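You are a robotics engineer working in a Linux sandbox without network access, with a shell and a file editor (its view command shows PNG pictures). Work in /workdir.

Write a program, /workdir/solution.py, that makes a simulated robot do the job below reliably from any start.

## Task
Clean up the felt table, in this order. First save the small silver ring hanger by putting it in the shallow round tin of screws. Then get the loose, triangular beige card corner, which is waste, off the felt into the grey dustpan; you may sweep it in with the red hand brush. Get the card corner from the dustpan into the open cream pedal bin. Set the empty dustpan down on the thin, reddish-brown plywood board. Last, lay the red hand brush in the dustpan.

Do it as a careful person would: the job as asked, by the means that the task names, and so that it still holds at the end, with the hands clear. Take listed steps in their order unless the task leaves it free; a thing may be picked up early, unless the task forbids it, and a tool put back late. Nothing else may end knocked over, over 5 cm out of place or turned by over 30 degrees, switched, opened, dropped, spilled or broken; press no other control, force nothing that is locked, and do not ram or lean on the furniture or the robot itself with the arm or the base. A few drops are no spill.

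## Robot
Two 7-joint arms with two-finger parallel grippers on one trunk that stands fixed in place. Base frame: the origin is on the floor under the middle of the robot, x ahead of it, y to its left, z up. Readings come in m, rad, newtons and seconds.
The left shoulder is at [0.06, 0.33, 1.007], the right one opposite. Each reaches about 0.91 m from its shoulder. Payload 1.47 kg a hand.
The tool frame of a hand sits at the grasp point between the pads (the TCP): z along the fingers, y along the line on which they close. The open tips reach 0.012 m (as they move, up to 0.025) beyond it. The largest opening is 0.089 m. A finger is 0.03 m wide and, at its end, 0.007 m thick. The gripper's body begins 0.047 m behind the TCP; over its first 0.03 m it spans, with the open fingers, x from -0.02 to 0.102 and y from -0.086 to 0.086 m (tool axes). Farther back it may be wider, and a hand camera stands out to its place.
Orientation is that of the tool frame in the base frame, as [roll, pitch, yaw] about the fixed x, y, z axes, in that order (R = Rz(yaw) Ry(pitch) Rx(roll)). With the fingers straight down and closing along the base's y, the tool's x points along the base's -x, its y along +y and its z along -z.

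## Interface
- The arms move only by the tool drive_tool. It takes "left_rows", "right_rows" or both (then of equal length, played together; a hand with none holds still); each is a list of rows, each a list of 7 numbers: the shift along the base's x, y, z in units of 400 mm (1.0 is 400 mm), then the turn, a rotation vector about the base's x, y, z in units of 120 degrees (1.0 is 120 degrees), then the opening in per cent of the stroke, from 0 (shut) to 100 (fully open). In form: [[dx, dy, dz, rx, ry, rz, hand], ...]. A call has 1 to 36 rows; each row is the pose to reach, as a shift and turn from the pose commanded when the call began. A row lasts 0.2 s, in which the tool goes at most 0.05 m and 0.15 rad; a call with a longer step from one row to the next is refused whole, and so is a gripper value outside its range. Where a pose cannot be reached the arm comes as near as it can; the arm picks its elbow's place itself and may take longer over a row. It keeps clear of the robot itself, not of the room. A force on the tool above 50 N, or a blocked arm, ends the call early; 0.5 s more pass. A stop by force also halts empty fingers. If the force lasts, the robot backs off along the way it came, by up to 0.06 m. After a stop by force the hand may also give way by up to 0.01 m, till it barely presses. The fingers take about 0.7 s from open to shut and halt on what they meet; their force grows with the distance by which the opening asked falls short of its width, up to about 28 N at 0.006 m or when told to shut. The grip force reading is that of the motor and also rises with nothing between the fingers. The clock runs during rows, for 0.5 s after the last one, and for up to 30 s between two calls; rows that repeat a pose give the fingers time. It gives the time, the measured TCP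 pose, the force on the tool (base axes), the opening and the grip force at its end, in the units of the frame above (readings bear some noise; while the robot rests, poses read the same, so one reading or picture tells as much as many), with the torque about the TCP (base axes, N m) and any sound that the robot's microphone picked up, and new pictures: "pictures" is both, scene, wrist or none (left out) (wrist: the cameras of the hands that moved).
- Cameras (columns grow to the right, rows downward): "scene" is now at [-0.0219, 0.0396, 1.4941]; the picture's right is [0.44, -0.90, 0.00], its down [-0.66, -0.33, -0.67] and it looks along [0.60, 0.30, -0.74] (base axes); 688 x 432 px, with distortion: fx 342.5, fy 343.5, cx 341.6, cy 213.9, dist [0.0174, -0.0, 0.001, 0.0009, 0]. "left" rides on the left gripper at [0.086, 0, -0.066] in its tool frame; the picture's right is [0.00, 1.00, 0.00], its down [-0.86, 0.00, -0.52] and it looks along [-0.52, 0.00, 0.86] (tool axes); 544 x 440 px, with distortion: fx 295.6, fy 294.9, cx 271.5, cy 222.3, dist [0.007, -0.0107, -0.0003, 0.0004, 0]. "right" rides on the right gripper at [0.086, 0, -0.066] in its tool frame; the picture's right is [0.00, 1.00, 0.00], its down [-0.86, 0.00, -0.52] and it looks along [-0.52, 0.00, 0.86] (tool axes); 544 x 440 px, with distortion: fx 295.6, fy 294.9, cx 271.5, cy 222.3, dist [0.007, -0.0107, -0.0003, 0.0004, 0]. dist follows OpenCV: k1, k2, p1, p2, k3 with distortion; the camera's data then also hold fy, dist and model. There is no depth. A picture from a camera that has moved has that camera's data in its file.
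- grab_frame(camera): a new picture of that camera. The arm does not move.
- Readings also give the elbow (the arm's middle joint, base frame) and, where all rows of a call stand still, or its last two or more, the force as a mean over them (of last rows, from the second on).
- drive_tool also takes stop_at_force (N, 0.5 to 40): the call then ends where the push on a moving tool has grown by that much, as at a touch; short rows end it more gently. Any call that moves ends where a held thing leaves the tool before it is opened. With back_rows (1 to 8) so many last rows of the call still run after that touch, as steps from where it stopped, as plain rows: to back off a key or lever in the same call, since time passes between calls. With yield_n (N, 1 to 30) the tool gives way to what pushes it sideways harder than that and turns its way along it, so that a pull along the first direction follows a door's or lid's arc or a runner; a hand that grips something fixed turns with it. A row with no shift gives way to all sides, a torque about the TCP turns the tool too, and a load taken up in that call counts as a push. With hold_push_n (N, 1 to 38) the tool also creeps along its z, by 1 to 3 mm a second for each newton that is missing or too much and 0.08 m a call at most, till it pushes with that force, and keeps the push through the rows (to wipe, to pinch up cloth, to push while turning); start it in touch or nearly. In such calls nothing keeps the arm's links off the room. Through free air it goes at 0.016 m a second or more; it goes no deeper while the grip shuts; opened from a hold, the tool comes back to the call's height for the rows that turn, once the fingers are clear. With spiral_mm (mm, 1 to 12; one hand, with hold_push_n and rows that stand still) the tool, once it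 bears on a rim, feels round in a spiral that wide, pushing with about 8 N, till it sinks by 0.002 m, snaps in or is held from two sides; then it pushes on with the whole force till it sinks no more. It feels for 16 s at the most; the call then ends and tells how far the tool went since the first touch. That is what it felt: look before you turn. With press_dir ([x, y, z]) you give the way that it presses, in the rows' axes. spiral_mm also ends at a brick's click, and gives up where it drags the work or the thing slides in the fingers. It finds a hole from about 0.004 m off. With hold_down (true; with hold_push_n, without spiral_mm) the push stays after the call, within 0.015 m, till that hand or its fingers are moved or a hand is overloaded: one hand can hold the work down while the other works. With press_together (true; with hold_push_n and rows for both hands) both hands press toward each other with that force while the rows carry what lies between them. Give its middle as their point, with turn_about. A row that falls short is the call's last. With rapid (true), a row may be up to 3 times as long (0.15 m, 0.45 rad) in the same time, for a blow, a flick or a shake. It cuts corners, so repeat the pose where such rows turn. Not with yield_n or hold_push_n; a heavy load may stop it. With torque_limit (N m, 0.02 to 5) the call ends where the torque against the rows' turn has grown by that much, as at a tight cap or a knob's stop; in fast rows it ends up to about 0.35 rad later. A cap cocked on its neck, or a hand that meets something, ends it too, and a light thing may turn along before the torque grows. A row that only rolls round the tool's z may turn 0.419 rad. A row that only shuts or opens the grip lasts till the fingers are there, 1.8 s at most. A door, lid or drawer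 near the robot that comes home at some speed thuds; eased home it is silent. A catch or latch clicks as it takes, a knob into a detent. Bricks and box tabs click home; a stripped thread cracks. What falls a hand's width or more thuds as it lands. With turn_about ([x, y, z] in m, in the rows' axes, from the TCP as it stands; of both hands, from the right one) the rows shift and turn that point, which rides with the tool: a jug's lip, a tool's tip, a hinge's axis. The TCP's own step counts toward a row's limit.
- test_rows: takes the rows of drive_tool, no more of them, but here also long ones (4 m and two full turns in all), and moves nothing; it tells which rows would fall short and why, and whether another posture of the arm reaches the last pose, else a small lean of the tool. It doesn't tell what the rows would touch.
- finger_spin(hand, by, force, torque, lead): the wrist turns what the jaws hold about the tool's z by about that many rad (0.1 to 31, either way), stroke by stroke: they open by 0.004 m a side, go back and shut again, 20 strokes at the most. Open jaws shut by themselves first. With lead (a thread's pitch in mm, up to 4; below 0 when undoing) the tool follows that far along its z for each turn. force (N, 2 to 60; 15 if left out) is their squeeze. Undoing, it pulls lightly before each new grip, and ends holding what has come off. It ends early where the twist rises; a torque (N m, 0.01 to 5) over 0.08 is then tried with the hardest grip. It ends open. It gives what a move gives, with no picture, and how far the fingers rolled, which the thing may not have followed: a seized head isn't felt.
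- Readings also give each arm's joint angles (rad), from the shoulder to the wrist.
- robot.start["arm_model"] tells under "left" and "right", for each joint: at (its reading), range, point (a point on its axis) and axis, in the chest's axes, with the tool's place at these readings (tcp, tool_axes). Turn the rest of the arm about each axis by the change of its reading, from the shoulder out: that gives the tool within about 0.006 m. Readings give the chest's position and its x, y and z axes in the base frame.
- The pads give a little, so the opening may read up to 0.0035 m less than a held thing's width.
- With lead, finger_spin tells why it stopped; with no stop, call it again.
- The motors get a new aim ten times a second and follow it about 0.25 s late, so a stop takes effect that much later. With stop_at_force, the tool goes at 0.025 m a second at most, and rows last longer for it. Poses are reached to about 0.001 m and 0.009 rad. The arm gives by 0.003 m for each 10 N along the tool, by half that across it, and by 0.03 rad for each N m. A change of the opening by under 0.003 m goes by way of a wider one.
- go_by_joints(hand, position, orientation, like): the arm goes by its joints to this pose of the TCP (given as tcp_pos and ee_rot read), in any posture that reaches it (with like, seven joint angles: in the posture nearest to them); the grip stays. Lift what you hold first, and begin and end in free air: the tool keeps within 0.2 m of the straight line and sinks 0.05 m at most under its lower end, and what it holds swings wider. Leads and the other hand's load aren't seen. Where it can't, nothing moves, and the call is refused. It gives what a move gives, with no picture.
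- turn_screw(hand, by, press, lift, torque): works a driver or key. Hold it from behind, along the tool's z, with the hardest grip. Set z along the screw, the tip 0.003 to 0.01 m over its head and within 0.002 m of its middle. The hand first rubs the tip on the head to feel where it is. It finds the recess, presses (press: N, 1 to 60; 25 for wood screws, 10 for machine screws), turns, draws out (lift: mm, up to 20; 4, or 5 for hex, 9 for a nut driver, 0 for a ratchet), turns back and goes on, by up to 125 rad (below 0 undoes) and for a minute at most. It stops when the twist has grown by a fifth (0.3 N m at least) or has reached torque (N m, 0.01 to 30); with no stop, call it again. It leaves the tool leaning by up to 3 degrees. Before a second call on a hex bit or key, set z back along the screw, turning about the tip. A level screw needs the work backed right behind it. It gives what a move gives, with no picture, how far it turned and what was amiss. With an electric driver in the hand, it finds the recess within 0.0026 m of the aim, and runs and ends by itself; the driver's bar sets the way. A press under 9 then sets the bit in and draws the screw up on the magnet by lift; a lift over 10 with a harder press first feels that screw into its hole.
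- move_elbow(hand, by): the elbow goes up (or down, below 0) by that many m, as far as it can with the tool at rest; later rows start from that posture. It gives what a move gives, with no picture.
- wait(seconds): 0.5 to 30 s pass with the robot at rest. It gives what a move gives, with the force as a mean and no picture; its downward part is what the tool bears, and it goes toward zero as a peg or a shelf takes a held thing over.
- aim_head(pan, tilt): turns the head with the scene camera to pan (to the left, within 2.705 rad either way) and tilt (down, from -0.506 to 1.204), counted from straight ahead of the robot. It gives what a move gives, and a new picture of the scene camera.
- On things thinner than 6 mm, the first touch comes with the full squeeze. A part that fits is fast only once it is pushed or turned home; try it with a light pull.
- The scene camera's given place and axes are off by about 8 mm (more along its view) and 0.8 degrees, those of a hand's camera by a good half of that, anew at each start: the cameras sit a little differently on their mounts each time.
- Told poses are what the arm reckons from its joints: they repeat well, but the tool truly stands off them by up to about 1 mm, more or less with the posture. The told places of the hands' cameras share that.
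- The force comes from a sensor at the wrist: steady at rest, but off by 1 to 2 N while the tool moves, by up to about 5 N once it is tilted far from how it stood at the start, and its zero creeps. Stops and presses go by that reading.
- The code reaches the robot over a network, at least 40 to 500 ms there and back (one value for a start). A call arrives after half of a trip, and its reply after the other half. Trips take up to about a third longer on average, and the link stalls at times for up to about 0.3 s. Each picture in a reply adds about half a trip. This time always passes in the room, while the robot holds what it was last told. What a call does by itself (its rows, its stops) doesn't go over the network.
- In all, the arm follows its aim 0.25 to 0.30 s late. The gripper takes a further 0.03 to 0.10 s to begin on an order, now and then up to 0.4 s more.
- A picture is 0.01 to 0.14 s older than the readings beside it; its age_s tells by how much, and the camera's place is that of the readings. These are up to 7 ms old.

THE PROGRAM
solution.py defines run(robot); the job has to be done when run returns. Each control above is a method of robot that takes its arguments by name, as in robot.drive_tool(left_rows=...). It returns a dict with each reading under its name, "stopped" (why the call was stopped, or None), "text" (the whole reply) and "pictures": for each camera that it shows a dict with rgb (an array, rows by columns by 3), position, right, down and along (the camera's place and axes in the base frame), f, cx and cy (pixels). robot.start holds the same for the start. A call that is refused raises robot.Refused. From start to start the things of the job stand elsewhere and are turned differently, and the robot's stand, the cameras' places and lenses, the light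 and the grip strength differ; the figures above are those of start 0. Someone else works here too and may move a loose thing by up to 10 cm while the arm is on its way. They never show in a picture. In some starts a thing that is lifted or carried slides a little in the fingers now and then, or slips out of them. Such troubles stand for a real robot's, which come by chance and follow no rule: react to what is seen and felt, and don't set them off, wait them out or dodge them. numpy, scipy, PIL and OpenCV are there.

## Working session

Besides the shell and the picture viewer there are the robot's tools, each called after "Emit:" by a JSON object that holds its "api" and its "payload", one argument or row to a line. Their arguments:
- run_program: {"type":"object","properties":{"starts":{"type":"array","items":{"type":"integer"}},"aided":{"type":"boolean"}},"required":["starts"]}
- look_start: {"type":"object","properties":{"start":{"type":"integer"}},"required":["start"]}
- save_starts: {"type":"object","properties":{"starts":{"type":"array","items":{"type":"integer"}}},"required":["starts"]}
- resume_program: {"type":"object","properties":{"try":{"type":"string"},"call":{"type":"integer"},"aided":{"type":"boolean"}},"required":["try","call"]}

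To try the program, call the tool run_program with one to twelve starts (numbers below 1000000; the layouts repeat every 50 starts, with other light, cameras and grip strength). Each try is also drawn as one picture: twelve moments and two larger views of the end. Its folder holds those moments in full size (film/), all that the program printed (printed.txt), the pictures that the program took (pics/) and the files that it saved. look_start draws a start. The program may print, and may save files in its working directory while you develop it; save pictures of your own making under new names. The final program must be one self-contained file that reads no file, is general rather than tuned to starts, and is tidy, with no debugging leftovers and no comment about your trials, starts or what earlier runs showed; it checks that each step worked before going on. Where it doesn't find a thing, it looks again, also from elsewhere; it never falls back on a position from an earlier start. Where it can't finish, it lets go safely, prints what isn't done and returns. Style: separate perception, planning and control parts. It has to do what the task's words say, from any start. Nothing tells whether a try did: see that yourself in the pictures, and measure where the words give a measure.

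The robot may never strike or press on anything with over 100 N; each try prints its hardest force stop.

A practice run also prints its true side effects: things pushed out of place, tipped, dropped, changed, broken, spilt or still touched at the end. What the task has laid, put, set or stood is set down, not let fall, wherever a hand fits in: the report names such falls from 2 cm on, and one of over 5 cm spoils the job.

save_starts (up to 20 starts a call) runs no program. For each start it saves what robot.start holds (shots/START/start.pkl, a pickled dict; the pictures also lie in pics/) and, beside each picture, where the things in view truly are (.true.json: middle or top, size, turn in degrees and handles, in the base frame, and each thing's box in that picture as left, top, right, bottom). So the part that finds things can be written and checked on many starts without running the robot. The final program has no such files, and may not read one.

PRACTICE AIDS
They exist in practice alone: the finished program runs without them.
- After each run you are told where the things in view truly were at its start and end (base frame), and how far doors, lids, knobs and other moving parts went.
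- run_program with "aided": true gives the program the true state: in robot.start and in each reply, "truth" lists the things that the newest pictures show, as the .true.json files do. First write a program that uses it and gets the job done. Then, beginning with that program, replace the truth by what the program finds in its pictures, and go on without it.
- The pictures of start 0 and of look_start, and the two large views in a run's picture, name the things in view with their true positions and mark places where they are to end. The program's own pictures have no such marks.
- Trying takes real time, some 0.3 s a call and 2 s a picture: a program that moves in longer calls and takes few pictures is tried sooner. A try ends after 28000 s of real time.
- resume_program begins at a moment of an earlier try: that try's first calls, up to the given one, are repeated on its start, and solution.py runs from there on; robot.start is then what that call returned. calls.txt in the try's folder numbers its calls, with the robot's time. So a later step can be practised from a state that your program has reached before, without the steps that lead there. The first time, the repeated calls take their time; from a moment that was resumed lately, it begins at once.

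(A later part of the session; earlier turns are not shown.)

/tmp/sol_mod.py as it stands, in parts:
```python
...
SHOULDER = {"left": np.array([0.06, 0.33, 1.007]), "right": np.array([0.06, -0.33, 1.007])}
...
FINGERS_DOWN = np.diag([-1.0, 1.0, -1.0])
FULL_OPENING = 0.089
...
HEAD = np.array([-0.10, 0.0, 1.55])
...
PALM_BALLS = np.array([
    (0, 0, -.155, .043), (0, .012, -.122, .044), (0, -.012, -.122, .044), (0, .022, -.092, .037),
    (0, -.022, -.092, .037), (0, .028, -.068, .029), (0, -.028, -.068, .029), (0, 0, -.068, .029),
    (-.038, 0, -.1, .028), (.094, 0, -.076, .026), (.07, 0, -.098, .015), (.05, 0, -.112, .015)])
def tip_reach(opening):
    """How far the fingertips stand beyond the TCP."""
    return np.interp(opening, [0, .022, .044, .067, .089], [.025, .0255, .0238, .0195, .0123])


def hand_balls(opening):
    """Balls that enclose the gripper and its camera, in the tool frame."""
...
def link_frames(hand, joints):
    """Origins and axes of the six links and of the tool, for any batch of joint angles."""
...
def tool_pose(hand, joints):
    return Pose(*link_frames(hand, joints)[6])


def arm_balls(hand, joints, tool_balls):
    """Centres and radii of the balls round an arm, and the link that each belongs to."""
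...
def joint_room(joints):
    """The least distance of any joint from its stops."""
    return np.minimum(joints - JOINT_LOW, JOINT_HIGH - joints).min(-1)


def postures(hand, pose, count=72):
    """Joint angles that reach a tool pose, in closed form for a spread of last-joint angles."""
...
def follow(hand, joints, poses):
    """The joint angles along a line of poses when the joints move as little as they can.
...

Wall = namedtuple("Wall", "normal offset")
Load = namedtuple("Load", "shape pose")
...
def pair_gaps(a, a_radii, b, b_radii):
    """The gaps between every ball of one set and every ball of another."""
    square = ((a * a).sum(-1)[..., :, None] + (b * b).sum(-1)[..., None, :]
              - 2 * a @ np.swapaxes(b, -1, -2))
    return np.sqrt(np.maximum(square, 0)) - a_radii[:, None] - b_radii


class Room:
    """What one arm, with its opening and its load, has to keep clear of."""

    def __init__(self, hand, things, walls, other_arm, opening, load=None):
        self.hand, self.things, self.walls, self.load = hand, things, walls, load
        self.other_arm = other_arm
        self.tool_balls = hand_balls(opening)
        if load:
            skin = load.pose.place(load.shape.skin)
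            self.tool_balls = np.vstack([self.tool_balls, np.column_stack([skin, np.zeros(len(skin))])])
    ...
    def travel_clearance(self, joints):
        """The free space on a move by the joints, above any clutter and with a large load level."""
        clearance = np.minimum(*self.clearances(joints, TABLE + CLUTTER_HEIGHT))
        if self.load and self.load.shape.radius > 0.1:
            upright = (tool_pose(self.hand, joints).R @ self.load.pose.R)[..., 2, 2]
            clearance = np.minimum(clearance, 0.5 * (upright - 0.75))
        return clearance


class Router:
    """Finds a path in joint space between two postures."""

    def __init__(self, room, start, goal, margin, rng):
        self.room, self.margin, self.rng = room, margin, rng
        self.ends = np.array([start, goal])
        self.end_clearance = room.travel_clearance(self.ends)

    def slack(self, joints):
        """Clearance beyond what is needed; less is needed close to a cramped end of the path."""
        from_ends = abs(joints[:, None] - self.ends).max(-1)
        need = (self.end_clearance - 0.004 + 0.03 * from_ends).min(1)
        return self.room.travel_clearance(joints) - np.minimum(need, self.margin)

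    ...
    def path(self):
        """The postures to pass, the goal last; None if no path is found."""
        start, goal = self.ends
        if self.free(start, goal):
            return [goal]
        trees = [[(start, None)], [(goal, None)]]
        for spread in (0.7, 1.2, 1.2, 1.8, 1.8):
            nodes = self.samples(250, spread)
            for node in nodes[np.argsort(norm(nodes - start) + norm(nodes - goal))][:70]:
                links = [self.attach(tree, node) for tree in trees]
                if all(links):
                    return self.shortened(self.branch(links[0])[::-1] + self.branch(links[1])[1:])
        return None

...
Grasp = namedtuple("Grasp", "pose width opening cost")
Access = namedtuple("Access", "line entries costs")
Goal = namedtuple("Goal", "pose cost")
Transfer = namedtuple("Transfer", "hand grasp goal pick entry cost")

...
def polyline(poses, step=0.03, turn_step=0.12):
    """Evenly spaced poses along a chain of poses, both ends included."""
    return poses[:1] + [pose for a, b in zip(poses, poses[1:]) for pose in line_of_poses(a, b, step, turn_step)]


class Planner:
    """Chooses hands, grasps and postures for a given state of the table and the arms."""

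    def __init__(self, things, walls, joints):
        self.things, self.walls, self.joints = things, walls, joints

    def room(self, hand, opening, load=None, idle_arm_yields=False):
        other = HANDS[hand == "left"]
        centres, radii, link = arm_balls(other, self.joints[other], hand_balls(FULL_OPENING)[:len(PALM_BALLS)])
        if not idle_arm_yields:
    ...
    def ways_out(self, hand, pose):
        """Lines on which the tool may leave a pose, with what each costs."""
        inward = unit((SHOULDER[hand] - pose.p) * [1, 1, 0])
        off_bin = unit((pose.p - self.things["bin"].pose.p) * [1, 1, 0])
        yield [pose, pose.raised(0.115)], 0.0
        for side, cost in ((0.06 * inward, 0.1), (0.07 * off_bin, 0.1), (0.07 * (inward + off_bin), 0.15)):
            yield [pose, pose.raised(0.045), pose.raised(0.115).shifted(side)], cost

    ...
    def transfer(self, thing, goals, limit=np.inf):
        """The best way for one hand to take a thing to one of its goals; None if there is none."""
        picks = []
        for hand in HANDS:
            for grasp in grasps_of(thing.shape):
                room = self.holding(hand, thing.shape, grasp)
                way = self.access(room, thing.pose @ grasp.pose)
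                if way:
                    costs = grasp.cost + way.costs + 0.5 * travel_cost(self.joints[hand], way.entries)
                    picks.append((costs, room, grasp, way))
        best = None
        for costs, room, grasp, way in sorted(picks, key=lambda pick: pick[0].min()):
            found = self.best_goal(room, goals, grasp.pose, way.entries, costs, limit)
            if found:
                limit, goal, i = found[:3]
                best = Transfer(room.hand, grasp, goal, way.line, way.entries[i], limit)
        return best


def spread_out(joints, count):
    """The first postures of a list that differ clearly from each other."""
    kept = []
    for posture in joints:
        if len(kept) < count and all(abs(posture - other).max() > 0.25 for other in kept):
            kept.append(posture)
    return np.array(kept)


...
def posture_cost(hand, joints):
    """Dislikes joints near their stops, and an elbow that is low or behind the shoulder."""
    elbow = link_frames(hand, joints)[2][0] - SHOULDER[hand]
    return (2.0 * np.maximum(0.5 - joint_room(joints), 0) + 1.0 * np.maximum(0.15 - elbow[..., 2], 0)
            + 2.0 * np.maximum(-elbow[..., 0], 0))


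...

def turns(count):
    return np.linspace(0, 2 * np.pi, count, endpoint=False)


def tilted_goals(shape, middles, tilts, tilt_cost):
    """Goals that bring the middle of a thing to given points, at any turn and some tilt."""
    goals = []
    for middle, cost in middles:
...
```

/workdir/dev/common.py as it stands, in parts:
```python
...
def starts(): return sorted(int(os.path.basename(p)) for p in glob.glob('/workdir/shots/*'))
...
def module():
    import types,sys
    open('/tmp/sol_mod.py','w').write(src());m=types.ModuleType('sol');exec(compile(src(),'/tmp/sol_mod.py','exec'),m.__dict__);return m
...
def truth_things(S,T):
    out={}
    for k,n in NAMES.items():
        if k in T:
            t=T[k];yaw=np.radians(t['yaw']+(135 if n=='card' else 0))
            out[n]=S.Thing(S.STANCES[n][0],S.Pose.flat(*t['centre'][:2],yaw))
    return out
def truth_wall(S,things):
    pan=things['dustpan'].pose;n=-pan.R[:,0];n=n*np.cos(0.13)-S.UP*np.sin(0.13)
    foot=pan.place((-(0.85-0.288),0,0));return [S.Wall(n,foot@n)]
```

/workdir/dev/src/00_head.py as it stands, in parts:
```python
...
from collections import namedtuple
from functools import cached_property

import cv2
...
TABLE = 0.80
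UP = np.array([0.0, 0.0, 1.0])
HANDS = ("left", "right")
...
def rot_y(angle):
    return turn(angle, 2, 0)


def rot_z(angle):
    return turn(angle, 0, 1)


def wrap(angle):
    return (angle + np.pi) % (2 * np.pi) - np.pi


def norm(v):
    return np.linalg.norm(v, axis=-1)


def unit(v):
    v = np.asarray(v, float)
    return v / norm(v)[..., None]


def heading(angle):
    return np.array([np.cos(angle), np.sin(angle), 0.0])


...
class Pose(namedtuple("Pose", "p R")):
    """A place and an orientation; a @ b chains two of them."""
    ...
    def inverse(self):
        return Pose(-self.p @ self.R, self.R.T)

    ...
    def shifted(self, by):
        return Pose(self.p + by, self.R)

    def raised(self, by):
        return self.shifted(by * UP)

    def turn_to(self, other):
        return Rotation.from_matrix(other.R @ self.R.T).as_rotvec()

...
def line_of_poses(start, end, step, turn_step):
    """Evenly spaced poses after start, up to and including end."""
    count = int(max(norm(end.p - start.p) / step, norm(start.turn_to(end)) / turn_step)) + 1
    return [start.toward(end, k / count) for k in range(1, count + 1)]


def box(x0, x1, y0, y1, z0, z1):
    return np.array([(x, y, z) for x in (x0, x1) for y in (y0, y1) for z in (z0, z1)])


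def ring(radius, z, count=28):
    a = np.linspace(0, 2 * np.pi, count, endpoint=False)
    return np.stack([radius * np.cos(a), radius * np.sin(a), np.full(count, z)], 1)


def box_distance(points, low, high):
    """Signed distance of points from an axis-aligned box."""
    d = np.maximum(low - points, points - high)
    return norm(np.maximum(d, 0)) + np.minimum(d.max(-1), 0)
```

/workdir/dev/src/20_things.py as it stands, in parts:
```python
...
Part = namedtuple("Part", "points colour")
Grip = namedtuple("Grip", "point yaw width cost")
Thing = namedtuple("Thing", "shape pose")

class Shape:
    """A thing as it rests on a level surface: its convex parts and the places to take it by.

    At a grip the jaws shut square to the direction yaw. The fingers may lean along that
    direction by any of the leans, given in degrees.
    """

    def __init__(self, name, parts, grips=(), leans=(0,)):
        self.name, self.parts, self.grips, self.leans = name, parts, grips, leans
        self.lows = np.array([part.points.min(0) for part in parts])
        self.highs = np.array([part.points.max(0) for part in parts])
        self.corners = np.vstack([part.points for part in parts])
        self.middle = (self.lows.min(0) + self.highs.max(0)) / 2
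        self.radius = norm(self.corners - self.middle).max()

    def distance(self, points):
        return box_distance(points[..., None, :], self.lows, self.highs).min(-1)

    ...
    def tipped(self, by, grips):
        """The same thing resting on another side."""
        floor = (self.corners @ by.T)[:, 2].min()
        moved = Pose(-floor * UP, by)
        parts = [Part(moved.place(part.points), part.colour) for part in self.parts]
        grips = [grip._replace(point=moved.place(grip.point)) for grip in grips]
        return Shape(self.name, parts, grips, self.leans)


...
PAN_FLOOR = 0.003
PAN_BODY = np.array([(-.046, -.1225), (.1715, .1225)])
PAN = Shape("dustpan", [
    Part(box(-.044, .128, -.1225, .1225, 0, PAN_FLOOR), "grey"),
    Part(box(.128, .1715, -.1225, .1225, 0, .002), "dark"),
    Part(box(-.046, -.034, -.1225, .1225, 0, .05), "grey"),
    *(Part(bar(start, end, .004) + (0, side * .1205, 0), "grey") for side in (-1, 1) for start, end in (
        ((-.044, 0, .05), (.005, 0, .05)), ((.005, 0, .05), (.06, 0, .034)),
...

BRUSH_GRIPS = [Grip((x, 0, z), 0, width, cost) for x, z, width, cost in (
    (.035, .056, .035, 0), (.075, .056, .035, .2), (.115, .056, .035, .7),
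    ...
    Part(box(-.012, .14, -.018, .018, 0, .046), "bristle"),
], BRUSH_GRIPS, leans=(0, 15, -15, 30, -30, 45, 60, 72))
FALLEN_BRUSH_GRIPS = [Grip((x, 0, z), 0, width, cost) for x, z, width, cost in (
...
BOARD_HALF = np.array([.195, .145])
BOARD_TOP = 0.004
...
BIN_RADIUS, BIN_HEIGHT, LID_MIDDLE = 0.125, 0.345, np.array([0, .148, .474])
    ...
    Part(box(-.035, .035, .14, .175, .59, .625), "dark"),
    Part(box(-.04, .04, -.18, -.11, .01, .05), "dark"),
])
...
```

```bash
cd /workdir; python3 - <<'E'
p='dev/src/20_things.py';s=open(p).read()
s=s.replace('''    At a grip the jaws shut square to the direction yaw. The fingers may lean along that
    direction by any of the leans, given in degrees.
    """

    def __init__(self, name, parts, grips=(), leans=(0,)):
        self.name, self.parts, self.grips, self.leans = name, parts, grips, leans
''','''    At a grip the jaws shut along the thing's y. The fingers may lean along its x by any of the
    leans. They may also come at it askew, and turn it as they shut. Both are given in degrees.
    """

    def __init__(self, name, parts, grips=(), leans=(0,), skews=(0,)):
        self.name, self.parts, self.grips, self.leans, self.skews = name, parts, grips, leans, skews
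''')
s=s.replace('Grip = namedtuple("Grip", "point yaw width cost")','Grip = namedtuple("Grip", "point width cost")')
s=s.replace('return Shape(self.name, parts, grips, self.leans)','return Shape(self.name, parts, grips, self.leans, self.skews)')
s=s.replace('), 0, .','), .').replace('Grip((x, 0, z), 0, width, cost)','Grip((x, 0, z), width, cost)')
s=s.replace('leans=(0, 15, -15, 30, -30, 45, 60, 72))','leans=(0, 15, -15, 30, -30, 45, 58, 70), skews=(0, 15, -15, 28, -28, 40, -40))')
s=s.replace("Part(box(-.04, .04, -.18, -.11, .01, .05), \"dark\")","Part(box(-.04, .04, -.18, -.11, .01, .046), \"dark\")")
open(p,'w').write(s)
E
grep -n "Grip(" dev/src/20_things.py
cat > dev/src/50_plan.py <<'E'

# ======================================================================================
# Planning: free space and paths
# ======================================================================================

Wall = namedtuple("Wall", "normal offset")
Load = namedtuple("Load", "shape pose")

LINK_MARGIN = 0.008
TRAVEL_MARGIN = 0.03
CLUTTER_HEIGHT = 0.045
GRAZE = 0.003
AMPLE = 0.08


def pair_gaps(a, a_radii, b, b_radii):
    """The gaps between every ball of one set and every ball of another."""
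    square = ((a * a).sum(-1)[..., :, None] + (b * b).sum(-1)[..., None, :]
              - 2 * a @ np.swapaxes(b, -1, -2))
    return np.sqrt(np.maximum(square, 0)) - a_radii[:, None] - b_radii


def polyline(corners, step=0.03, turn_step=0.12):
    """Evenly spaced poses along a chain of poses, both ends included."""
    return corners[:1] + [pose for a, b in zip(corners, corners[1:])
                          for pose in line_of_poses(a, b, step, turn_step)]


class Room:
    """What one arm, with its opening and its load, has to keep clear of."""

    def __init__(self, hand, things, walls, other_arm, opening, load=None):
        self.hand, self.things, self.walls, self.load = hand, things, walls, load
        self.other_arm = other_arm
        self.hand_balls = self.tool_balls = hand_balls(opening)
        if load:
            skin = load.pose.place(load.shape.skin)
            self.tool_balls = np.vstack([self.hand_balls, np.column_stack([skin, np.zeros(len(skin))])])

    def distance(self, points, floor=TABLE):
        flat = points.reshape(-1, 3)
        off_mast = flat - HEAD
        off_mast[:, 2] = np.maximum(off_mast[:, 2], 0)
        least = np.minimum.reduce([flat[:, 2] - floor, norm(off_mast) - 0.05, norm(flat - HEAD) - 0.14]
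                                  + [wall.offset - flat @ wall.normal for wall in self.walls])
        for shape, pose in self.things:
            local = pose.local(flat)
            near = box_distance(local, shape.lows.min(0), shape.highs.max(0)) < 0.07 + AMPLE
            least[near] = np.minimum(least[near], shape.distance(local[near]))
        return least.reshape(points.shape[:-1])

    def tool_gaps(self, poses):
        """The free space round each ball of the hand and its load, at each of some tool poses."""
        centres = np.array([pose.place(self.tool_balls[:, :3]) for pose in poses])
        return self.distance(centres) - self.tool_balls[:, 3]

    def tool_fits(self, poses, taking):
        """Whether the tool is free all along a line; a thing to be taken may touch what it lies by."""
        gaps = self.tool_gaps(poses)
        if taking:
            load = slice(len(self.hand_balls), None)
            gaps[:, load] -= np.clip(gaps[0, load].min(), -0.012, 0)
        return gaps.min() > -GRAZE

    def arm_clearance(self, joints, floor=TABLE):
        """The free space round the arm's links, and between the tool and the robot."""
        centres, radii, link = arm_balls(self.hand, joints, self.tool_balls)
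        gaps = pair_gaps(centres, radii, *self.other_arm).min(-1) - 0.015
        links = (link > 0) & (link < 6)
        gaps[..., links] = np.minimum(gaps[..., links], self.distance(centres[..., links, :], floor)
                                      - radii[links] - LINK_MARGIN)
        for near, far in ((link <= 1, link >= 4), ((link == 2) | (link == 3), link == 6)):
            own = pair_gaps(centres[..., far, :], radii[far], centres[..., near, :], radii[near])
            gaps[..., far] = np.minimum(gaps[..., far], own.min(-1) + 0.005)
        return np.minimum(gaps[..., link > 0].min(-1), AMPLE)

    def travel_clearance(self, joints):
        """The free space on a move by the joints, above any clutter and with a large load level."""
        floor = TABLE + CLUTTER_HEIGHT
        tcp, axes = tool_pose(self.hand, joints)
        centres = tcp[..., None, :] + self.tool_balls[:, :3] @ np.swapaxes(axes, -1, -2)
        clearance = np.minimum(self.arm_clearance(joints, floor),
                               (self.distance(centres, floor) - self.tool_balls[:, 3]).min(-1))
        if self.load and self.load.shape.radius > 0.1:
            clearance = np.minimum(clearance, 0.5 * ((axes @ self.load.pose.R)[..., 2, 2] - 0.75))
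        return clearance

    def along(self, joints, poses):
        """The arm's clearance along a line of poses from each of some postures, and where each ends.

        The clearance is below zero for a posture in which the line cannot be followed.
        """
        track, miss = follow(self.hand, joints, poses)
        followed = (miss < 0.002) & (joint_room(track).min(1) > 0.1)
        return np.where(followed, self.arm_clearance(track).min(1), -1.0), track[:, -1]


class Router:
    """Finds a path in joint space between two postures."""

    def __init__(self, room, start, goal, margin, rng):
        self.room, self.margin, self.rng = room, margin, rng
        self.ends = np.array([start, goal])
        self.end_clearance = room.travel_clearance(self.ends)

    def slack(self, joints):
        """Clearance beyond what is needed; less is needed close to a cramped end of the path."""
        from_ends = abs(joints[:, None] - self.ends).max(-1)
        need = (self.end_clearance - 0.004 + 0.03 * from_ends).min(1)
        return self.room.travel_clearance(joints) - np.minimum(need, self.margin)

    def free(self, a, b):
        way = np.linspace(a, b, int(abs(b - a).sum() / 0.08) + 3)
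        tcp = tool_pose(self.room.hand, way).p
        chord = np.linspace(tcp[0], tcp[-1], len(way))
        if norm(tcp - chord).max() > 0.17 or tcp[:, 2].min() < min(tcp[0, 2], tcp[-1, 2]) - 0.04:
            return False
        return self.slack(way[2::6]).min() > 0 and self.slack(way).min() > 0

    def samples(self, count, spread):
        start, goal = self.ends
        joints = start + self.rng.random((count, 1)) * (goal - start)
        scale = spread * self.rng.random((count, 1)) * [1.0, 0.8, 1.0, 0.8, 0.7, 0.7, 0.4]
        joints = joints + self.rng.normal(size=(count, 7)) * scale
        joints = joints[(joint_room(joints) > 0.3) & (tool_pose(self.room.hand, joints).p[:, 0] > -0.05)]
        return joints[self.slack(joints) > 0.01]

    def path(self):
        """The postures to pass, the goal last; None if no path is found."""
        start, goal = self.ends
        if self.free(start, goal):
            return [goal]
        trees = [[(start, None)], [(goal, None)]]
        for spread in (0.7, 1.2, 1.2, 1.8, 1.8):
            nodes = self.samples(250, spread)
            for node in nodes[np.argsort(norm(nodes - start) + norm(nodes - goal))][:70]:
                links = [self.attach(tree, node) for tree in trees]
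                if all(links):
                    return self.shortened(self.branch(links[0])[::-1] + self.branch(links[1])[1:])
        return None

    def attach(self, tree, node):
        nearest = sorted(tree[1:], key=lambda entry: norm(entry[0] - node))[:2]
        for parent in [tree[0]] + nearest:
            if self.free(parent[0], node):
                tree.append((node, parent))
                return tree[-1]
        return None

    @staticmethod
    def branch(entry):
        nodes = []
        while entry:
            node, entry = entry
            nodes.append(node)
        return nodes

    def shortened(self, nodes):
        kept, at = [], 0
        while at < len(nodes) - 1:
            at = next((k for k in range(len(nodes) - 1, at + 1, -1) if self.free(nodes[at], nodes[k])), at + 1)
            kept.append(nodes[at])
        return kept


# ======================================================================================
# Planning: taking and setting down
# ======================================================================================

# The tool's pose in the thing's frame, before and after the jaws shut.
Grasp = namedtuple("Grasp", "pose held width opening cost")
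# A line into a tool pose, with the postures in which it can be entered and what each costs.
Access = namedtuple("Access", "line entries costs")
Goal = namedtuple("Goal", "pose cost")
# One end of a transfer: the line and the posture chosen for it.
Visit = namedtuple("Visit", "line entry")
Transfer = namedtuple("Transfer", "hand grasp pick goal cost")

FINGER_ROOM = 0.026
TIP_GAP = 0.001
LIFT = 0.115


@lru_cache(maxsize=None)
def grasps_of(shape):
    """The ways to take a thing, the surest first."""
    found = []
    lean_cost = 0.6 if shape.radius > 0.06 else 4 if shape.radius > 0.03 else 30
    for (point, width, cost), degrees, skew, flip in product(shape.grips, shape.leans, shape.skews, (0, np.pi)):
        lean, skew = np.radians(degrees), np.radians(skew)
        axes = rot_z(flip) @ FINGERS_DOWN @ rot_y(lean)
        lowest = tip_reach(width) * np.cos(lean) + 0.015 * abs(np.sin(lean)) + TIP_GAP
        tcp = point - np.clip((lowest - point[2]) / np.cos(lean), 0.006, 0.02) * axes[:, 2]
        held = Pose(np.append(tcp[:2], max(tcp[2], lowest)), axes)
        pose = Pose(point + rot_z(skew) @ (held.p - point), rot_z(skew) @ axes)
        opening = min(width + min(width, FINGER_ROOM) + 0.06 * abs(skew), FULL_OPENING)
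        balls = hand_balls(opening)
        gaps = np.append(shape.distance(pose.place(balls[:, :3])) - balls[:, 3],
                         shape.distance(held.place(PALM_BALLS[:, :3])) - PALM_BALLS[:, 3])
        if gaps.min() > -0.002:
            cost += lean_cost * lean ** 2 + (0.4 + 2.5 * abs(skew) if skew else 0)
            found.append(Grasp(pose, held, width, opening, cost))
    return sorted(found, key=lambda grasp: grasp.cost)


def spread_out(joints, count):
    """The first postures of a list that differ clearly from each other."""
    kept = []
    for posture in joints:
        if len(kept) < count and all(abs(posture - other).max() > 0.25 for other in kept):
            kept.append(posture)
    return np.array(kept)


def cramp_cost(clearance):
    return 1.5 * np.clip(1 - clearance / 0.045, 0, 1) ** 2


def travel_cost(start, end):
    return 0.08 * (abs(end - start) * [1, 1, 1, 1, 1, 1, 0.4]).sum(-1)


def posture_cost(hand, joints):
    """Dislikes joints near their stops, and an elbow that is low or behind the shoulder."""
    elbow = link_frames(hand, joints)[2][0] - SHOULDER[hand]
    return (2.0 * np.maximum(0.5 - joint_room(joints), 0) + 1.0 * np.maximum(0.15 - elbow[..., 2], 0)
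            + 2.0 * np.maximum(-elbow[..., 0], 0))


def other_hand(hand):
    return HANDS[hand == "left"]


class Planner:
    """Chooses hands, grasps and postures for a given state of the table and the arms."""

    def __init__(self, things, walls, joints):
        self.things, self.walls, self.joints = things, walls, joints

    def room(self, hand, opening, load=None, other_yields=False):
        """The room for one arm; the other arm counts as it stands, unless it will make way."""
        other = other_hand(hand)
        centres, radii, link = arm_balls(other, self.joints[other], np.vstack([PALM_BALLS, (0, 0, -.03, .09)]))
        other_arm = (centres[link == 0], radii[link == 0] + 0.06) if other_yields else (centres, radii)
        things = [thing for name, thing in self.things.items() if not (load and name == load.shape.name)]
        return Room(hand, things, self.walls, other_arm, opening, load)

    def ways_out(self, hand, pose):
        """Lines on which the tool may leave a pose, with what each costs."""
        inward = unit((SHOULDER[hand] - pose.p) * [1, 1, 0])
        off_bin = unit((pose.p - self.things["bin"].pose.p) * [1, 1, 0])
        round_bin = np.cross(UP, inward) * np.sign(np.cross(UP, inward) @ off_bin)
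        yield [pose, pose.raised(LIFT)], 0.0
        for side in (0.06 * inward, 0.07 * round_bin, 0.05 * inward + 0.12 * round_bin):
            yield [pose, pose.raised(0.045), pose.raised(LIFT).shifted(side)], 0.1 + norm(side)

    def access(self, room, pose, taking=False):
        """The best line to a tool pose; None if the pose is out of reach."""
        hand = room.hand
        if norm(pose.p - SHOULDER[hand]) > 0.906:
            return None
        joints = postures(hand, pose)
        if not len(joints) or not room.tool_fits([pose], taking):
            return None
        joints = joints[::len(joints) // 90 + 1]
        clear = room.arm_clearance(joints)
        rank = np.argsort(posture_cost(hand, joints) + cramp_cost(clear))
        joints = spread_out(joints[rank[clear[rank] > 0]], 10)
        best = None
        for corners, cost in self.ways_out(hand, pose) if len(joints) else ():
            if not room.tool_fits(polyline(corners, 0.015), taking):
                continue
            clear, entries = room.along(joints, polyline(corners, 0.04))
            at_entry = room.travel_clearance(entries)
            ok = (clear > 0) & (joint_room(entries) > 0.22) & (at_entry > 0.003)
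            costs = cost + posture_cost(hand, entries) + cramp_cost(clear) + cramp_cost(at_entry)
            if ok.any() and (best is None or costs[ok].min() < best.costs.min()):
                best = Access(corners[::-1], entries[ok], costs[ok])
            if ok.any() and np.minimum(clear, at_entry)[ok].max() > 0.03:
                break
        return best

    def best_goal(self, room, goals, starts, start_costs, limit=np.inf):
        """The cheapest goal for the room's load: cost, goal, the start posture's index, visit."""
        best, reached = None, 0
        for goal in goals:
            if goal.cost + start_costs.min() + 0.2 > limit or reached >= 20:
                break
            way = self.access(room, goal.pose @ room.load.pose.inverse())
            if way:
                reached += 1
                total = start_costs[:, None] + way.costs + goal.cost + travel_cost(starts[:, None], way.entries)
                i, j = np.unravel_index(total.argmin(), total.shape)
                if total[i, j] < limit:
                    limit, best = total[i, j], (total[i, j], goal, i, Visit(way.line, way.entries[j]))
        return best

    def transfer(self, thing, goals, limit=np.inf):
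        """The best way for one hand to take a thing to one of its goals; None if there is none."""
        best = None
        for grasp, hand in product(grasps_of(thing.shape), HANDS):
            if grasp.cost + goals[0].cost + 0.4 > limit:
                break
            room = self.room(hand, grasp.opening, Load(thing.shape, grasp.held.inverse()), True)
            way = self.access(room, thing.pose @ grasp.pose, taking=True)
            if way:
                costs = grasp.cost + way.costs + 0.5 * travel_cost(self.joints[hand], way.entries)
                found = self.best_goal(room, goals, way.entries, costs, limit)
                if found:
                    limit, goal, i, _ = found
                    best = Transfer(hand, grasp, Visit(way.line, way.entries[i]), goal, limit)
        return best

    def relay(self, thing, goals, spots, limit):
        """A transfer to one of some spots from which a second one reaches the goals."""
        spots = list(spots)
        for _ in range(8):
            first = self.transfer(thing, spots, limit - 1.5) if spots else None
            if not first:
                return None
            moved = Thing(thing.shape, first.goal.pose)
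            later = Planner({**self.things, thing.shape.name: moved}, self.walls, self.joints)
            if later.transfer(moved, goals, min(limit - first.cost, goals[0].cost + 5)):
                return first
            spots = [spot for spot in spots if norm(spot.pose.p - moved.pose.p) > 0.07
                     or abs(wrap(spot.pose.yaw - moved.pose.yaw)) > 0.7]
        return None

    def rest(self, hand):
        """A posture in which an arm is drawn in, high and well to its own side."""
        room, side = self.room(hand, FULL_OPENING), 1 if hand == "left" else -1
        best = (np.inf, None)
        for angle, radius, height in product((1.0, 0.5, 0.0), (0.2, 0.28), (1.25, 1.38)):
            place = SHOULDER[hand] * [1, 1, 0] + radius * heading(side * angle) + height * UP
            for yaw in side * angle + turns(4):
                joints = postures(hand, Pose(place, rot_z(yaw) @ FINGERS_DOWN), 16)
                if len(joints):
                    costs = (0.6 * (1 - angle) + posture_cost(hand, joints) + travel_cost(self.joints[hand], joints)
                             + 3 * cramp_cost(room.travel_clearance(joints) - 0.02))
                    best = min(best, (costs.min(), joints[costs.argmin()]), key=lambda entry: entry[0])
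        return best[1]
E
cat > dev/src/55_goals.py <<'E'


# ======================================================================================
# Planning: where things are to go
# ======================================================================================

def by_cost(goals):
    return sorted(goals, key=lambda goal: goal.cost)


def tilted_goals(shape, middles, tilts, tilt_cost):
    """Goals that bring the middle of a thing to given points, at any turn and some tilt."""
    goals = []
    for (middle, cost), tilt in product(middles, np.radians(tilts)):
        for toward, yaw in product(turns(8), turns(6)) if tilt else product([0], turns(12)):
            axes = rot_z(toward) @ rot_y(tilt) @ rot_z(yaw - toward)
            place = middle + 0.5 * shape.radius * np.sin(tilt) * UP - axes @ shape.middle
            goals.append(Goal(Pose(place, axes), cost + tilt_cost * tilt ** 2))
    return by_cost(goals)


def goals_in_tin(shape, tin):
    """Poses of the hanger just above the screws."""
    return tilted_goals(shape, [(tin.pose.place((0, 0, 0.0125 + shape.middle[2])), 0)], (0, 15), 8.0)


def goals_in_bin(shape, bin_):
    """Poses of the card in the bin's mouth, on the side away from the lid."""
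    spots = [(0, -0.025, -0.03, 0), (0, -0.03, 0.015, 0.5)]
    middles = [(bin_.pose.place((x, y, BIN_HEIGHT + z)), cost) for x, y, z, cost in spots]
    return tilted_goals(shape, middles, (0, 25, 50, 70), 0.5)


def card_goals_in_pan(shape, pan):
    spots = [(0.05, 0, 0), (0.075, 0, 0.3), (0.06, 0.04, 0.4), (0.06, -0.04, 0.4)]
    middles = [(pan.pose.place((x, y, PAN_FLOOR + shape.middle[2])), cost) for x, y, cost in spots]
    return tilted_goals(shape, middles, (0,), 0)


def goals_on_board(shape, board):
    """Poses of the dustpan with its whole body on the board, the nearer to the middle the better."""
    goals = []
    body = box(*PAN_BODY.T.ravel(), 0, 0)
    for yaw in turns(24):
        spread = (body @ rot_z(yaw).T)[:, :2]
        low, high = -BOARD_HALF - spread.min(0) + 0.008, BOARD_HALF - spread.max(0) - 0.008
        if (low > high + 0.002).any():
            continue
        inset = np.minimum(0.012, (high - low) / 2)
        ideal = np.clip(0, low + inset, high - inset)
        places = [np.clip(ideal + step, low, high) for step in [0, *ring(0.035, 0, 6)[:, :2]]]
        for place in np.unique(np.round(places, 3), axis=0):
            pose = Pose.flat(*place, yaw, BOARD_TOP)
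            overhang = max(0, (abs(pose.place(shape.corners)[:, :2]) - BOARD_HALF).max())
            edge = np.minimum(place - low, high - place).min()
            goals.append(Goal(board.pose @ pose, 12 * norm(place) + 8 * overhang + 40 * max(0, 0.012 - edge)))
    return by_cost(goals)


@lru_cache(maxsize=None)
def brush_places(shape):
    """Poses in the pan's frame with the brush's head on the floor, clear of the walls and the handle."""
    points = np.vstack([np.linspace(part.points[:, None], part.points[None], 11).reshape(-1, 3)
                        for part in shape.parts])
    points = np.unique(np.round(points / 0.004) * 0.004, axis=0)
    goals = []
    for yaw in turns(24):
        turned, head = (p @ rot_z(yaw).T + PAN_FLOOR * UP for p in (points, shape.parts[2].points))
        fitting = []
        for x, y in product(np.arange(0.02, 0.111, 0.015), np.arange(-0.06, 0.061, 0.015)):
            place = (x, y, 0) - rot_z(yaw) @ (shape.middle * [1, 1, 0])
            low, high = (head + place).min(0), (head + place).max(0)
            room = min(low[0] + 0.034, 0.16 - high[0], low[1] + 0.1185, 0.1185 - high[1])
            if room > 0.009:
                cost = 12 * np.hypot(x - 0.04, y) + 50 * max(0, 0.02 - room) + 10 * max(0, high[0] - 0.128)
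                fitting.append(Goal(Pose.flat(*place[:2], yaw, PAN_FLOOR), cost))
        clear = (goal for goal in by_cost(fitting) if box_distance(
            (turned + goal.pose.p * [1, 1, 0])[:, None], PAN.lows[2:], PAN.highs[2:]).min() > 0.003)
        goals += islice(clear, 2)
    return by_cost(goals)


def brush_goals_in_pan(shape, pan):
    return [Goal(pan.pose @ goal.pose, goal.cost) for goal in brush_places(shape)]
E
python3 - <<'E'
p='/workdir/dev/src/00_head.py';s=open(p).read()
s=s.replace("from functools import cached_property\n","from functools import cached_property, lru_cache\nfrom itertools import islice, product\n")
s=s.replace('''def ring(radius, z, count=28):
    a = np.linspace(0, 2 * np.pi, count, endpoint=False)
''','''def turns(count):
    return np.linspace(0, 2 * np.pi, count, endpoint=False)


def ring(radius, z, count=28):
    a = turns(count)
''')
open(p,'w').write(s)
E
cat > dev/tplan.py <<'E'
import sys,time; sys.path.insert(0,'/workdir/dev')
from common import *
S=module();np.set_printoptions(precision=2,suppress=True,linewidth=200)
for s in map(int,sys.argv[1:]):
    d,T=load(s);th=truth_things(S,T);W=truth_wall(S,th);J={h:np.array(d[h+'_joint angles']) for h in S.HANDS}
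    out='%2d '%s
    for name,target,gf in (('hanger','tin',S.goals_in_tin),('card','dustpan',S.card_goals_in_pan),('card','bin',S.goals_in_bin),('dustpan','board',S.goals_on_board),('brush','dustpan',S.brush_goals_in_pan)):
        if name not in th: continue
        t=time.time();P=S.Planner(th,W,J);G=gf(th[name].shape,th[target]);x=P.transfer(th[name],G)
        if x is None: out+='| %s NONE %.1fs'%(name[:4],time.time()-t);pose=G[0].pose
        else:
            pose=x.goal.pose;out+='| %s %s c%.1f g%.1f l%2d'%(name[:4],x.hand[0],x.cost,x.goal.cost,round(np.degrees(np.arccos(-x.grasp.pose.R[2,2]))))
            if name=='brush': out+=' x%.2f s%d'%(x.grasp.held.p[0],round(np.degrees(S.norm(x.grasp.pose.turn_to(x.grasp.held)))))
            out+=' %.0fs'%(time.time()-t)
        if target in('tin','bin'): del th[name]
        else: th[name]=S.Thing(th[name].shape,pose)
    print(out,flush=True)
E
export OMP_NUM_THREADS=1; (timeout 550 python3 dev/tplan.py $(seq 0 19) > /tmp/a.txt &  timeout 550 python3 dev/tplan.py $(seq 20 39) > /tmp/b.txt; wait); cat /tmp/a.txt /tmp/b.txt
```

```text
65:], [Grip((.004, 0, .002), .016, 0), Grip((.010, 0, .002), .016, .2)], leans=(0, 12, 25))
72:], [Grip((0, .019, .012), .038, 0)], leans=(0, 15, -15, 30))
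73:CARD_ON_BASE = CARD.tipped(rot_x(np.pi / 2), [Grip((0, .012, .0135), .027, 0)])
74:CARD_ON_LEG = CARD.tipped(rot_x(np.pi / 2) @ rot_z(-0.75 * np.pi), [Grip((0, .016, .0135), .027, 0)])
86:], [Grip((-.075, 0, .046), .024, 0), Grip((-.1, 0, .048), .024, .3), Grip((-.13, 0, .052), .024, 1.2)],
89:BRUSH_GRIPS = [Grip((x, 0, z), width, cost) for x, z, width, cost in (
97:FALLEN_BRUSH_GRIPS = [Grip((x, 0, z), width, cost) for x, z, width, cost in (
 0 | hang l c2.9 g0.5 l12 0s| card l c0.2 g0.0 l 0 0s| card l c0.4 g0.1 l 0 1s| dust l c3.1 g1.8 l 0 1s| brus NONE 0.3s
 1 | hang l c0.6 g0.0 l 0 0s| card l c0.4 g0.0 l 0 1s| card l c0.5 g0.0 l 0 1s| dust l c0.6 g0.0 l 0 0s| brus l c1.7 g0.3 l45 x0.03 s0 0s
 2 | hang l c0.5 g0.0 l 0 0s| card l c0.3 g0.0 l 0 0s| card l c0.5 g0.0 l 0 1s| dust l c1.1 g0.0 l15 1s| brus l c3.4 g0.3 l45 x0.04 s15 1s
 3 | hang l c0.6 g0.0 l 0 0s| card r c0.3 g0.0 l 0 0s| card l c0.5 g0.0 l 0 1s| dust l c0.8 g0.0 l15 1s| brus l c2.4 g0.9 l58 x0.08 s0 1s
 4 | hang l c0.7 g0.0 l 0 0s| card r c0.7 g0.0 l15 1s| card l c0.5 g0.0 l 0 0s| dust l c0.6 g0.0 l 0 0s| brus l c2.2 g0.3 l45 x0.11 s0 2s
 5 | hang l c0.7 g0.0 l 0 0s| card r c0.5 g0.0 l 0 1s| card l c0.8 g0.0 l 0 1s| dust l c0.9 g0.0 l 0 1s| brus l c1.4 g0.3 l30 x0.03 s0 0s
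 6 | hang l c0.9 g0.0 l 0 0s| card l c0.3 g0.0 l 0 0s| card l c0.6 g0.0 l 0 1s| dust l c0.7 g0.0 l30 0s| brus l c1.1 g0.3 l30 x0.04 s0 0s
 7 | hang l c0.7 g0.0 l 0 0s| card l c0.4 g0.0 l 0 1s| card l c0.7 g0.0 l 0 1s| dust l c0.9 g0.0 l 0 1s| brus l c2.2 g0.3 l15 x0.03 s0 1s
 8 | hang l c0.7 g0.0 l 0 0s| card l c0.4 g0.0 l 0 0s| card l c0.5 g0.0 l 0 1s| dust l c2.0 g1.2 l 0 2s| brus l c5.7 g0.3 l45 x0.11 s40 1s
 9 | hang r c0.4 g0.0 l 0 0s| card r c0.4 g0.0 l 0 0s| card r c0.6 g0.1 l 0 1s| dust r c1.3 g0.5 l 0 0s
10 | hang l c0.8 g0.0 l 0 0s| card l c0.5 g0.0 l 0 1s| card l c0.9 g0.0 l 0 2s| dust l c0.8 g0.0 l15 1s| brus l c2.5 g0.3 l58 x0.12 s0 0s
11 | hang l c0.6 g0.0 l 0 0s| card r c0.4 g0.0 l 0 0s| card l c0.5 g0.0 l 0 1s| dust l c0.6 g0.0 l15 1s| brus l c2.5 g0.3 l30 x0.03 s15 0s
12 | hang l c0.6 g0.0 l 0 0s| card l c0.4 g0.0 l 0 0s| card l c0.5 g0.0 l 0 1s| dust l c0.6 g0.0 l15 1s| brus l c1.5 g0.3 l30 x0.07 s0 0s
13 | hang l c0.6 g0.0 l 0 0s| card l c0.3 g0.0 l 0 0s| card l c0.5 g0.0 l 0 1s| dust l c1.0 g0.0 l30 1s| brus l c1.1 g0.3 l 0 x0.04 s0 0s
14 | hang l c0.6 g0.0 l 0 0s| card l c0.6 g0.0 l 0 0s| card l c0.8 g0.1 l 0 2s| dust l c1.0 g0.0 l 0 0s| brus l c2.2 g0.5 l58 x0.08 s0 1s
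15 | hang l c7.1 g0.5 l25 0s| card r c0.4 g0.0 l 0 0s| card l c0.4 g0.1 l 0 1s| dust l c2.7 g1.8 l 0 1s| brus l c4.4 g1.2 l58 x0.08 s0 2s
16 | hang l c0.7 g0.0 l 0 0s| card l c0.4 g0.0 l 0 0s| card l c0.8 g0.0 l 0 2s| dust l c0.6 g0.0 l15 0s| brus l c4.5 g0.3 l45 x-0.08 s40 1s
17 | hang l c0.7 g0.0 l 0 0s| card l c0.5 g0.0 l 0 1s| card l c0.8 g0.0 l 0 1s| dust l c0.9 g0.0 l 0 1s| brus l c4.7 g0.7 l58 x0.08 s28 1s
18 | hang l c0.5 g0.0 l 0 0s| card l c0.6 g0.0 l 0 0s| card l c0.8 g0.1 l 0 2s| dust l c0.6 g0.0 l 0 0s
19 | hang l c0.5 g0.0 l 0 0s| card l c0.3 g0.0 l 0 0s| card l c0.7 g0.0 l 0 1s| dust l c0.7 g0.0 l15 1s| brus l c0.8 g0.3 l 0 x0.04 s0 0s
20 | hang l c0.7 g0.0 l 0 0s| card r c0.6 g0.0 l 0 1s| card l c0.8 g0.0 l 0 1s| dust l c0.8 g0.0 l 0 1s| brus l c0.7 g0.3 l 0 x0.04 s0 0s
21 | hang l c0.6 g0.0 l 0 0s| card l c0.3 g0.0 l 0 0s| card l c0.5 g0.0 l 0 1s| dust l c0.5 g0.0 l15 0s| brus l c1.7 g0.3 l30 x0.07 s0 1s
22 | hang l c0.7 g0.0 l 0 0s| card r c0.4 g0.0 l 0 0s| card l c0.9 g0.0 l 0 2s| dust l c0.8 g0.0 l15 1s| brus l c1.2 g0.3 l30 x0.03 s0 0s
23 | hang l c0.6 g0.0 l 0 0s| card r c0.5 g0.0 l 0 1s| card l c0.8 g0.0 l 0 1s| dust l c0.6 g0.0 l 0 0s| brus l c3.6 g0.3 l45 x0.04 s40 0s
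24 | hang l c0.6 g0.0 l 0 0s| card r c0.6 g0.0 l 0 1s| card l c0.8 g0.0 l15 1s| dust l c0.8 g0.0 l 0 1s| brus l c0.8 g0.3 l 0 x0.04 s0 0s
25 | hang l c0.8 g0.0 l 0 0s| card r c0.9 g0.0 l15 1s| card l c0.9 g0.0 l 0 1s| dust l c0.9 g0.0 l 0 1s| brus l c1.5 g0.3 l15 x0.04 s0 1s
26 | hang l c0.6 g0.0 l 0 0s| card l c0.5 g0.0 l 0 1s| card l c0.5 g0.0 l 0 1s| dust l c0.7 g0.0 l 0 0s| brus l c4.4 g0.3 l45 x0.07 s40 1s
27 | hang l c0.5 g0.0 l 0 0s| card l c0.7 g0.0 l 0 0s| card l c1.0 g0.1 l15 5s| dust l c0.6 g0.0 l 0 0s| brus l c5.1 g0.3 l45 x0.11 s40 0s
28 | hang l c0.7 g0.0 l 0 0s| card r c0.4 g0.0 l 0 0s| card l c0.8 g0.0 l 0 1s| dust l c0.7 g0.0 l15 0s| brus l c0.9 g0.3 l 0 x0.04 s0 0s
29 | hang l c0.6 g0.0 l 0 0s| card l c0.4 g0.0 l 0 0s| card l c0.5 g0.0 l 0 1s| dust l c0.6 g0.0 l15 0s| brus l c2.0 g0.3 l30 x-0.04 s0 1s
30 | hang l c0.7 g0.0 l 0 0s| card l c0.3 g0.0 l 0 0s| card l c0.6 g0.0 l 0 1s| dust l c0.8 g0.0 l 0 1s| brus l c1.7 g0.3 l45 x0.07 s0 1s
31 | hang l c0.4 g0.0 l 0 0s| card l c0.5 g0.0 l 0 0s| card l c0.5 g0.0 l 0 1s| dust l c1.8 g0.5 l 0 1s
32 | hang l c0.8 g0.0 l 0 0s| card l c0.3 g0.0 l 0 0s| card l c0.5 g0.1 l 0 1s| dust l c1.1 g0.0 l30 2s| brus l c3.9 g0.3 l58 x0.08 s28 1s
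33 | hang l c0.5 g0.0 l 0 0s| card l c0.5 g0.0 l 0 1s| card l c0.5 g0.0 l 0 1s| dust l c0.6 g0.0 l 0 0s| brus l c2.2 g0.3 l45 x-0.04 s0 0s
34 | hang r c0.8 g0.0 l 0 1s| card r c1.0 g0.0 l15 1s| card l c0.6 g0.0 l 0 1s| dust l c0.6 g0.0 l 0 1s| brus l c1.5 g0.3 l30 x0.03 s0 1s
35 | hang l c0.5 g0.0 l 0 0s| card r c0.4 g0.0 l 0 1s| card l c0.5 g0.0 l 0 1s| dust l c0.7 g0.0 l15 0s| brus NONE 0.3s
36 | hang l c0.6 g0.0 l 0 0s| card l c0.5 g0.0 l 0 1s| card l c0.6 g0.0 l 0 1s| dust l c0.6 g0.0 l15 0s| brus l c1.1 g0.3 l15 x0.03 s0 0s
37 | hang l c0.5 g0.0 l 0 0s| card l c0.4 g0.0 l 0 1s| card l c0.7 g0.1 l 0 2s| dust l c0.7 g0.0 l15 0s| brus l c1.8 g0.3 l45 x0.03 s0 0s
38 | hang l c0.6 g0.0 l 0 0s| card l c0.5 g0.0 l 0 0s| card l c0.6 g0.1 l 0 1s| dust l c0.7 g0.0 l 0 1s| brus l c3.8 g0.3 l58 x0.08 s15 1s
39 | hang l c0.6 g0.0 l 0 0s| card l c0.6 g0.0 l 0 1s| card l c0.6 g0.0 l 0 1s| dust l c0.7 g0.0 l 0 0s| brus l c1.2 g0.3 l30 x0.03 s0 0s
```

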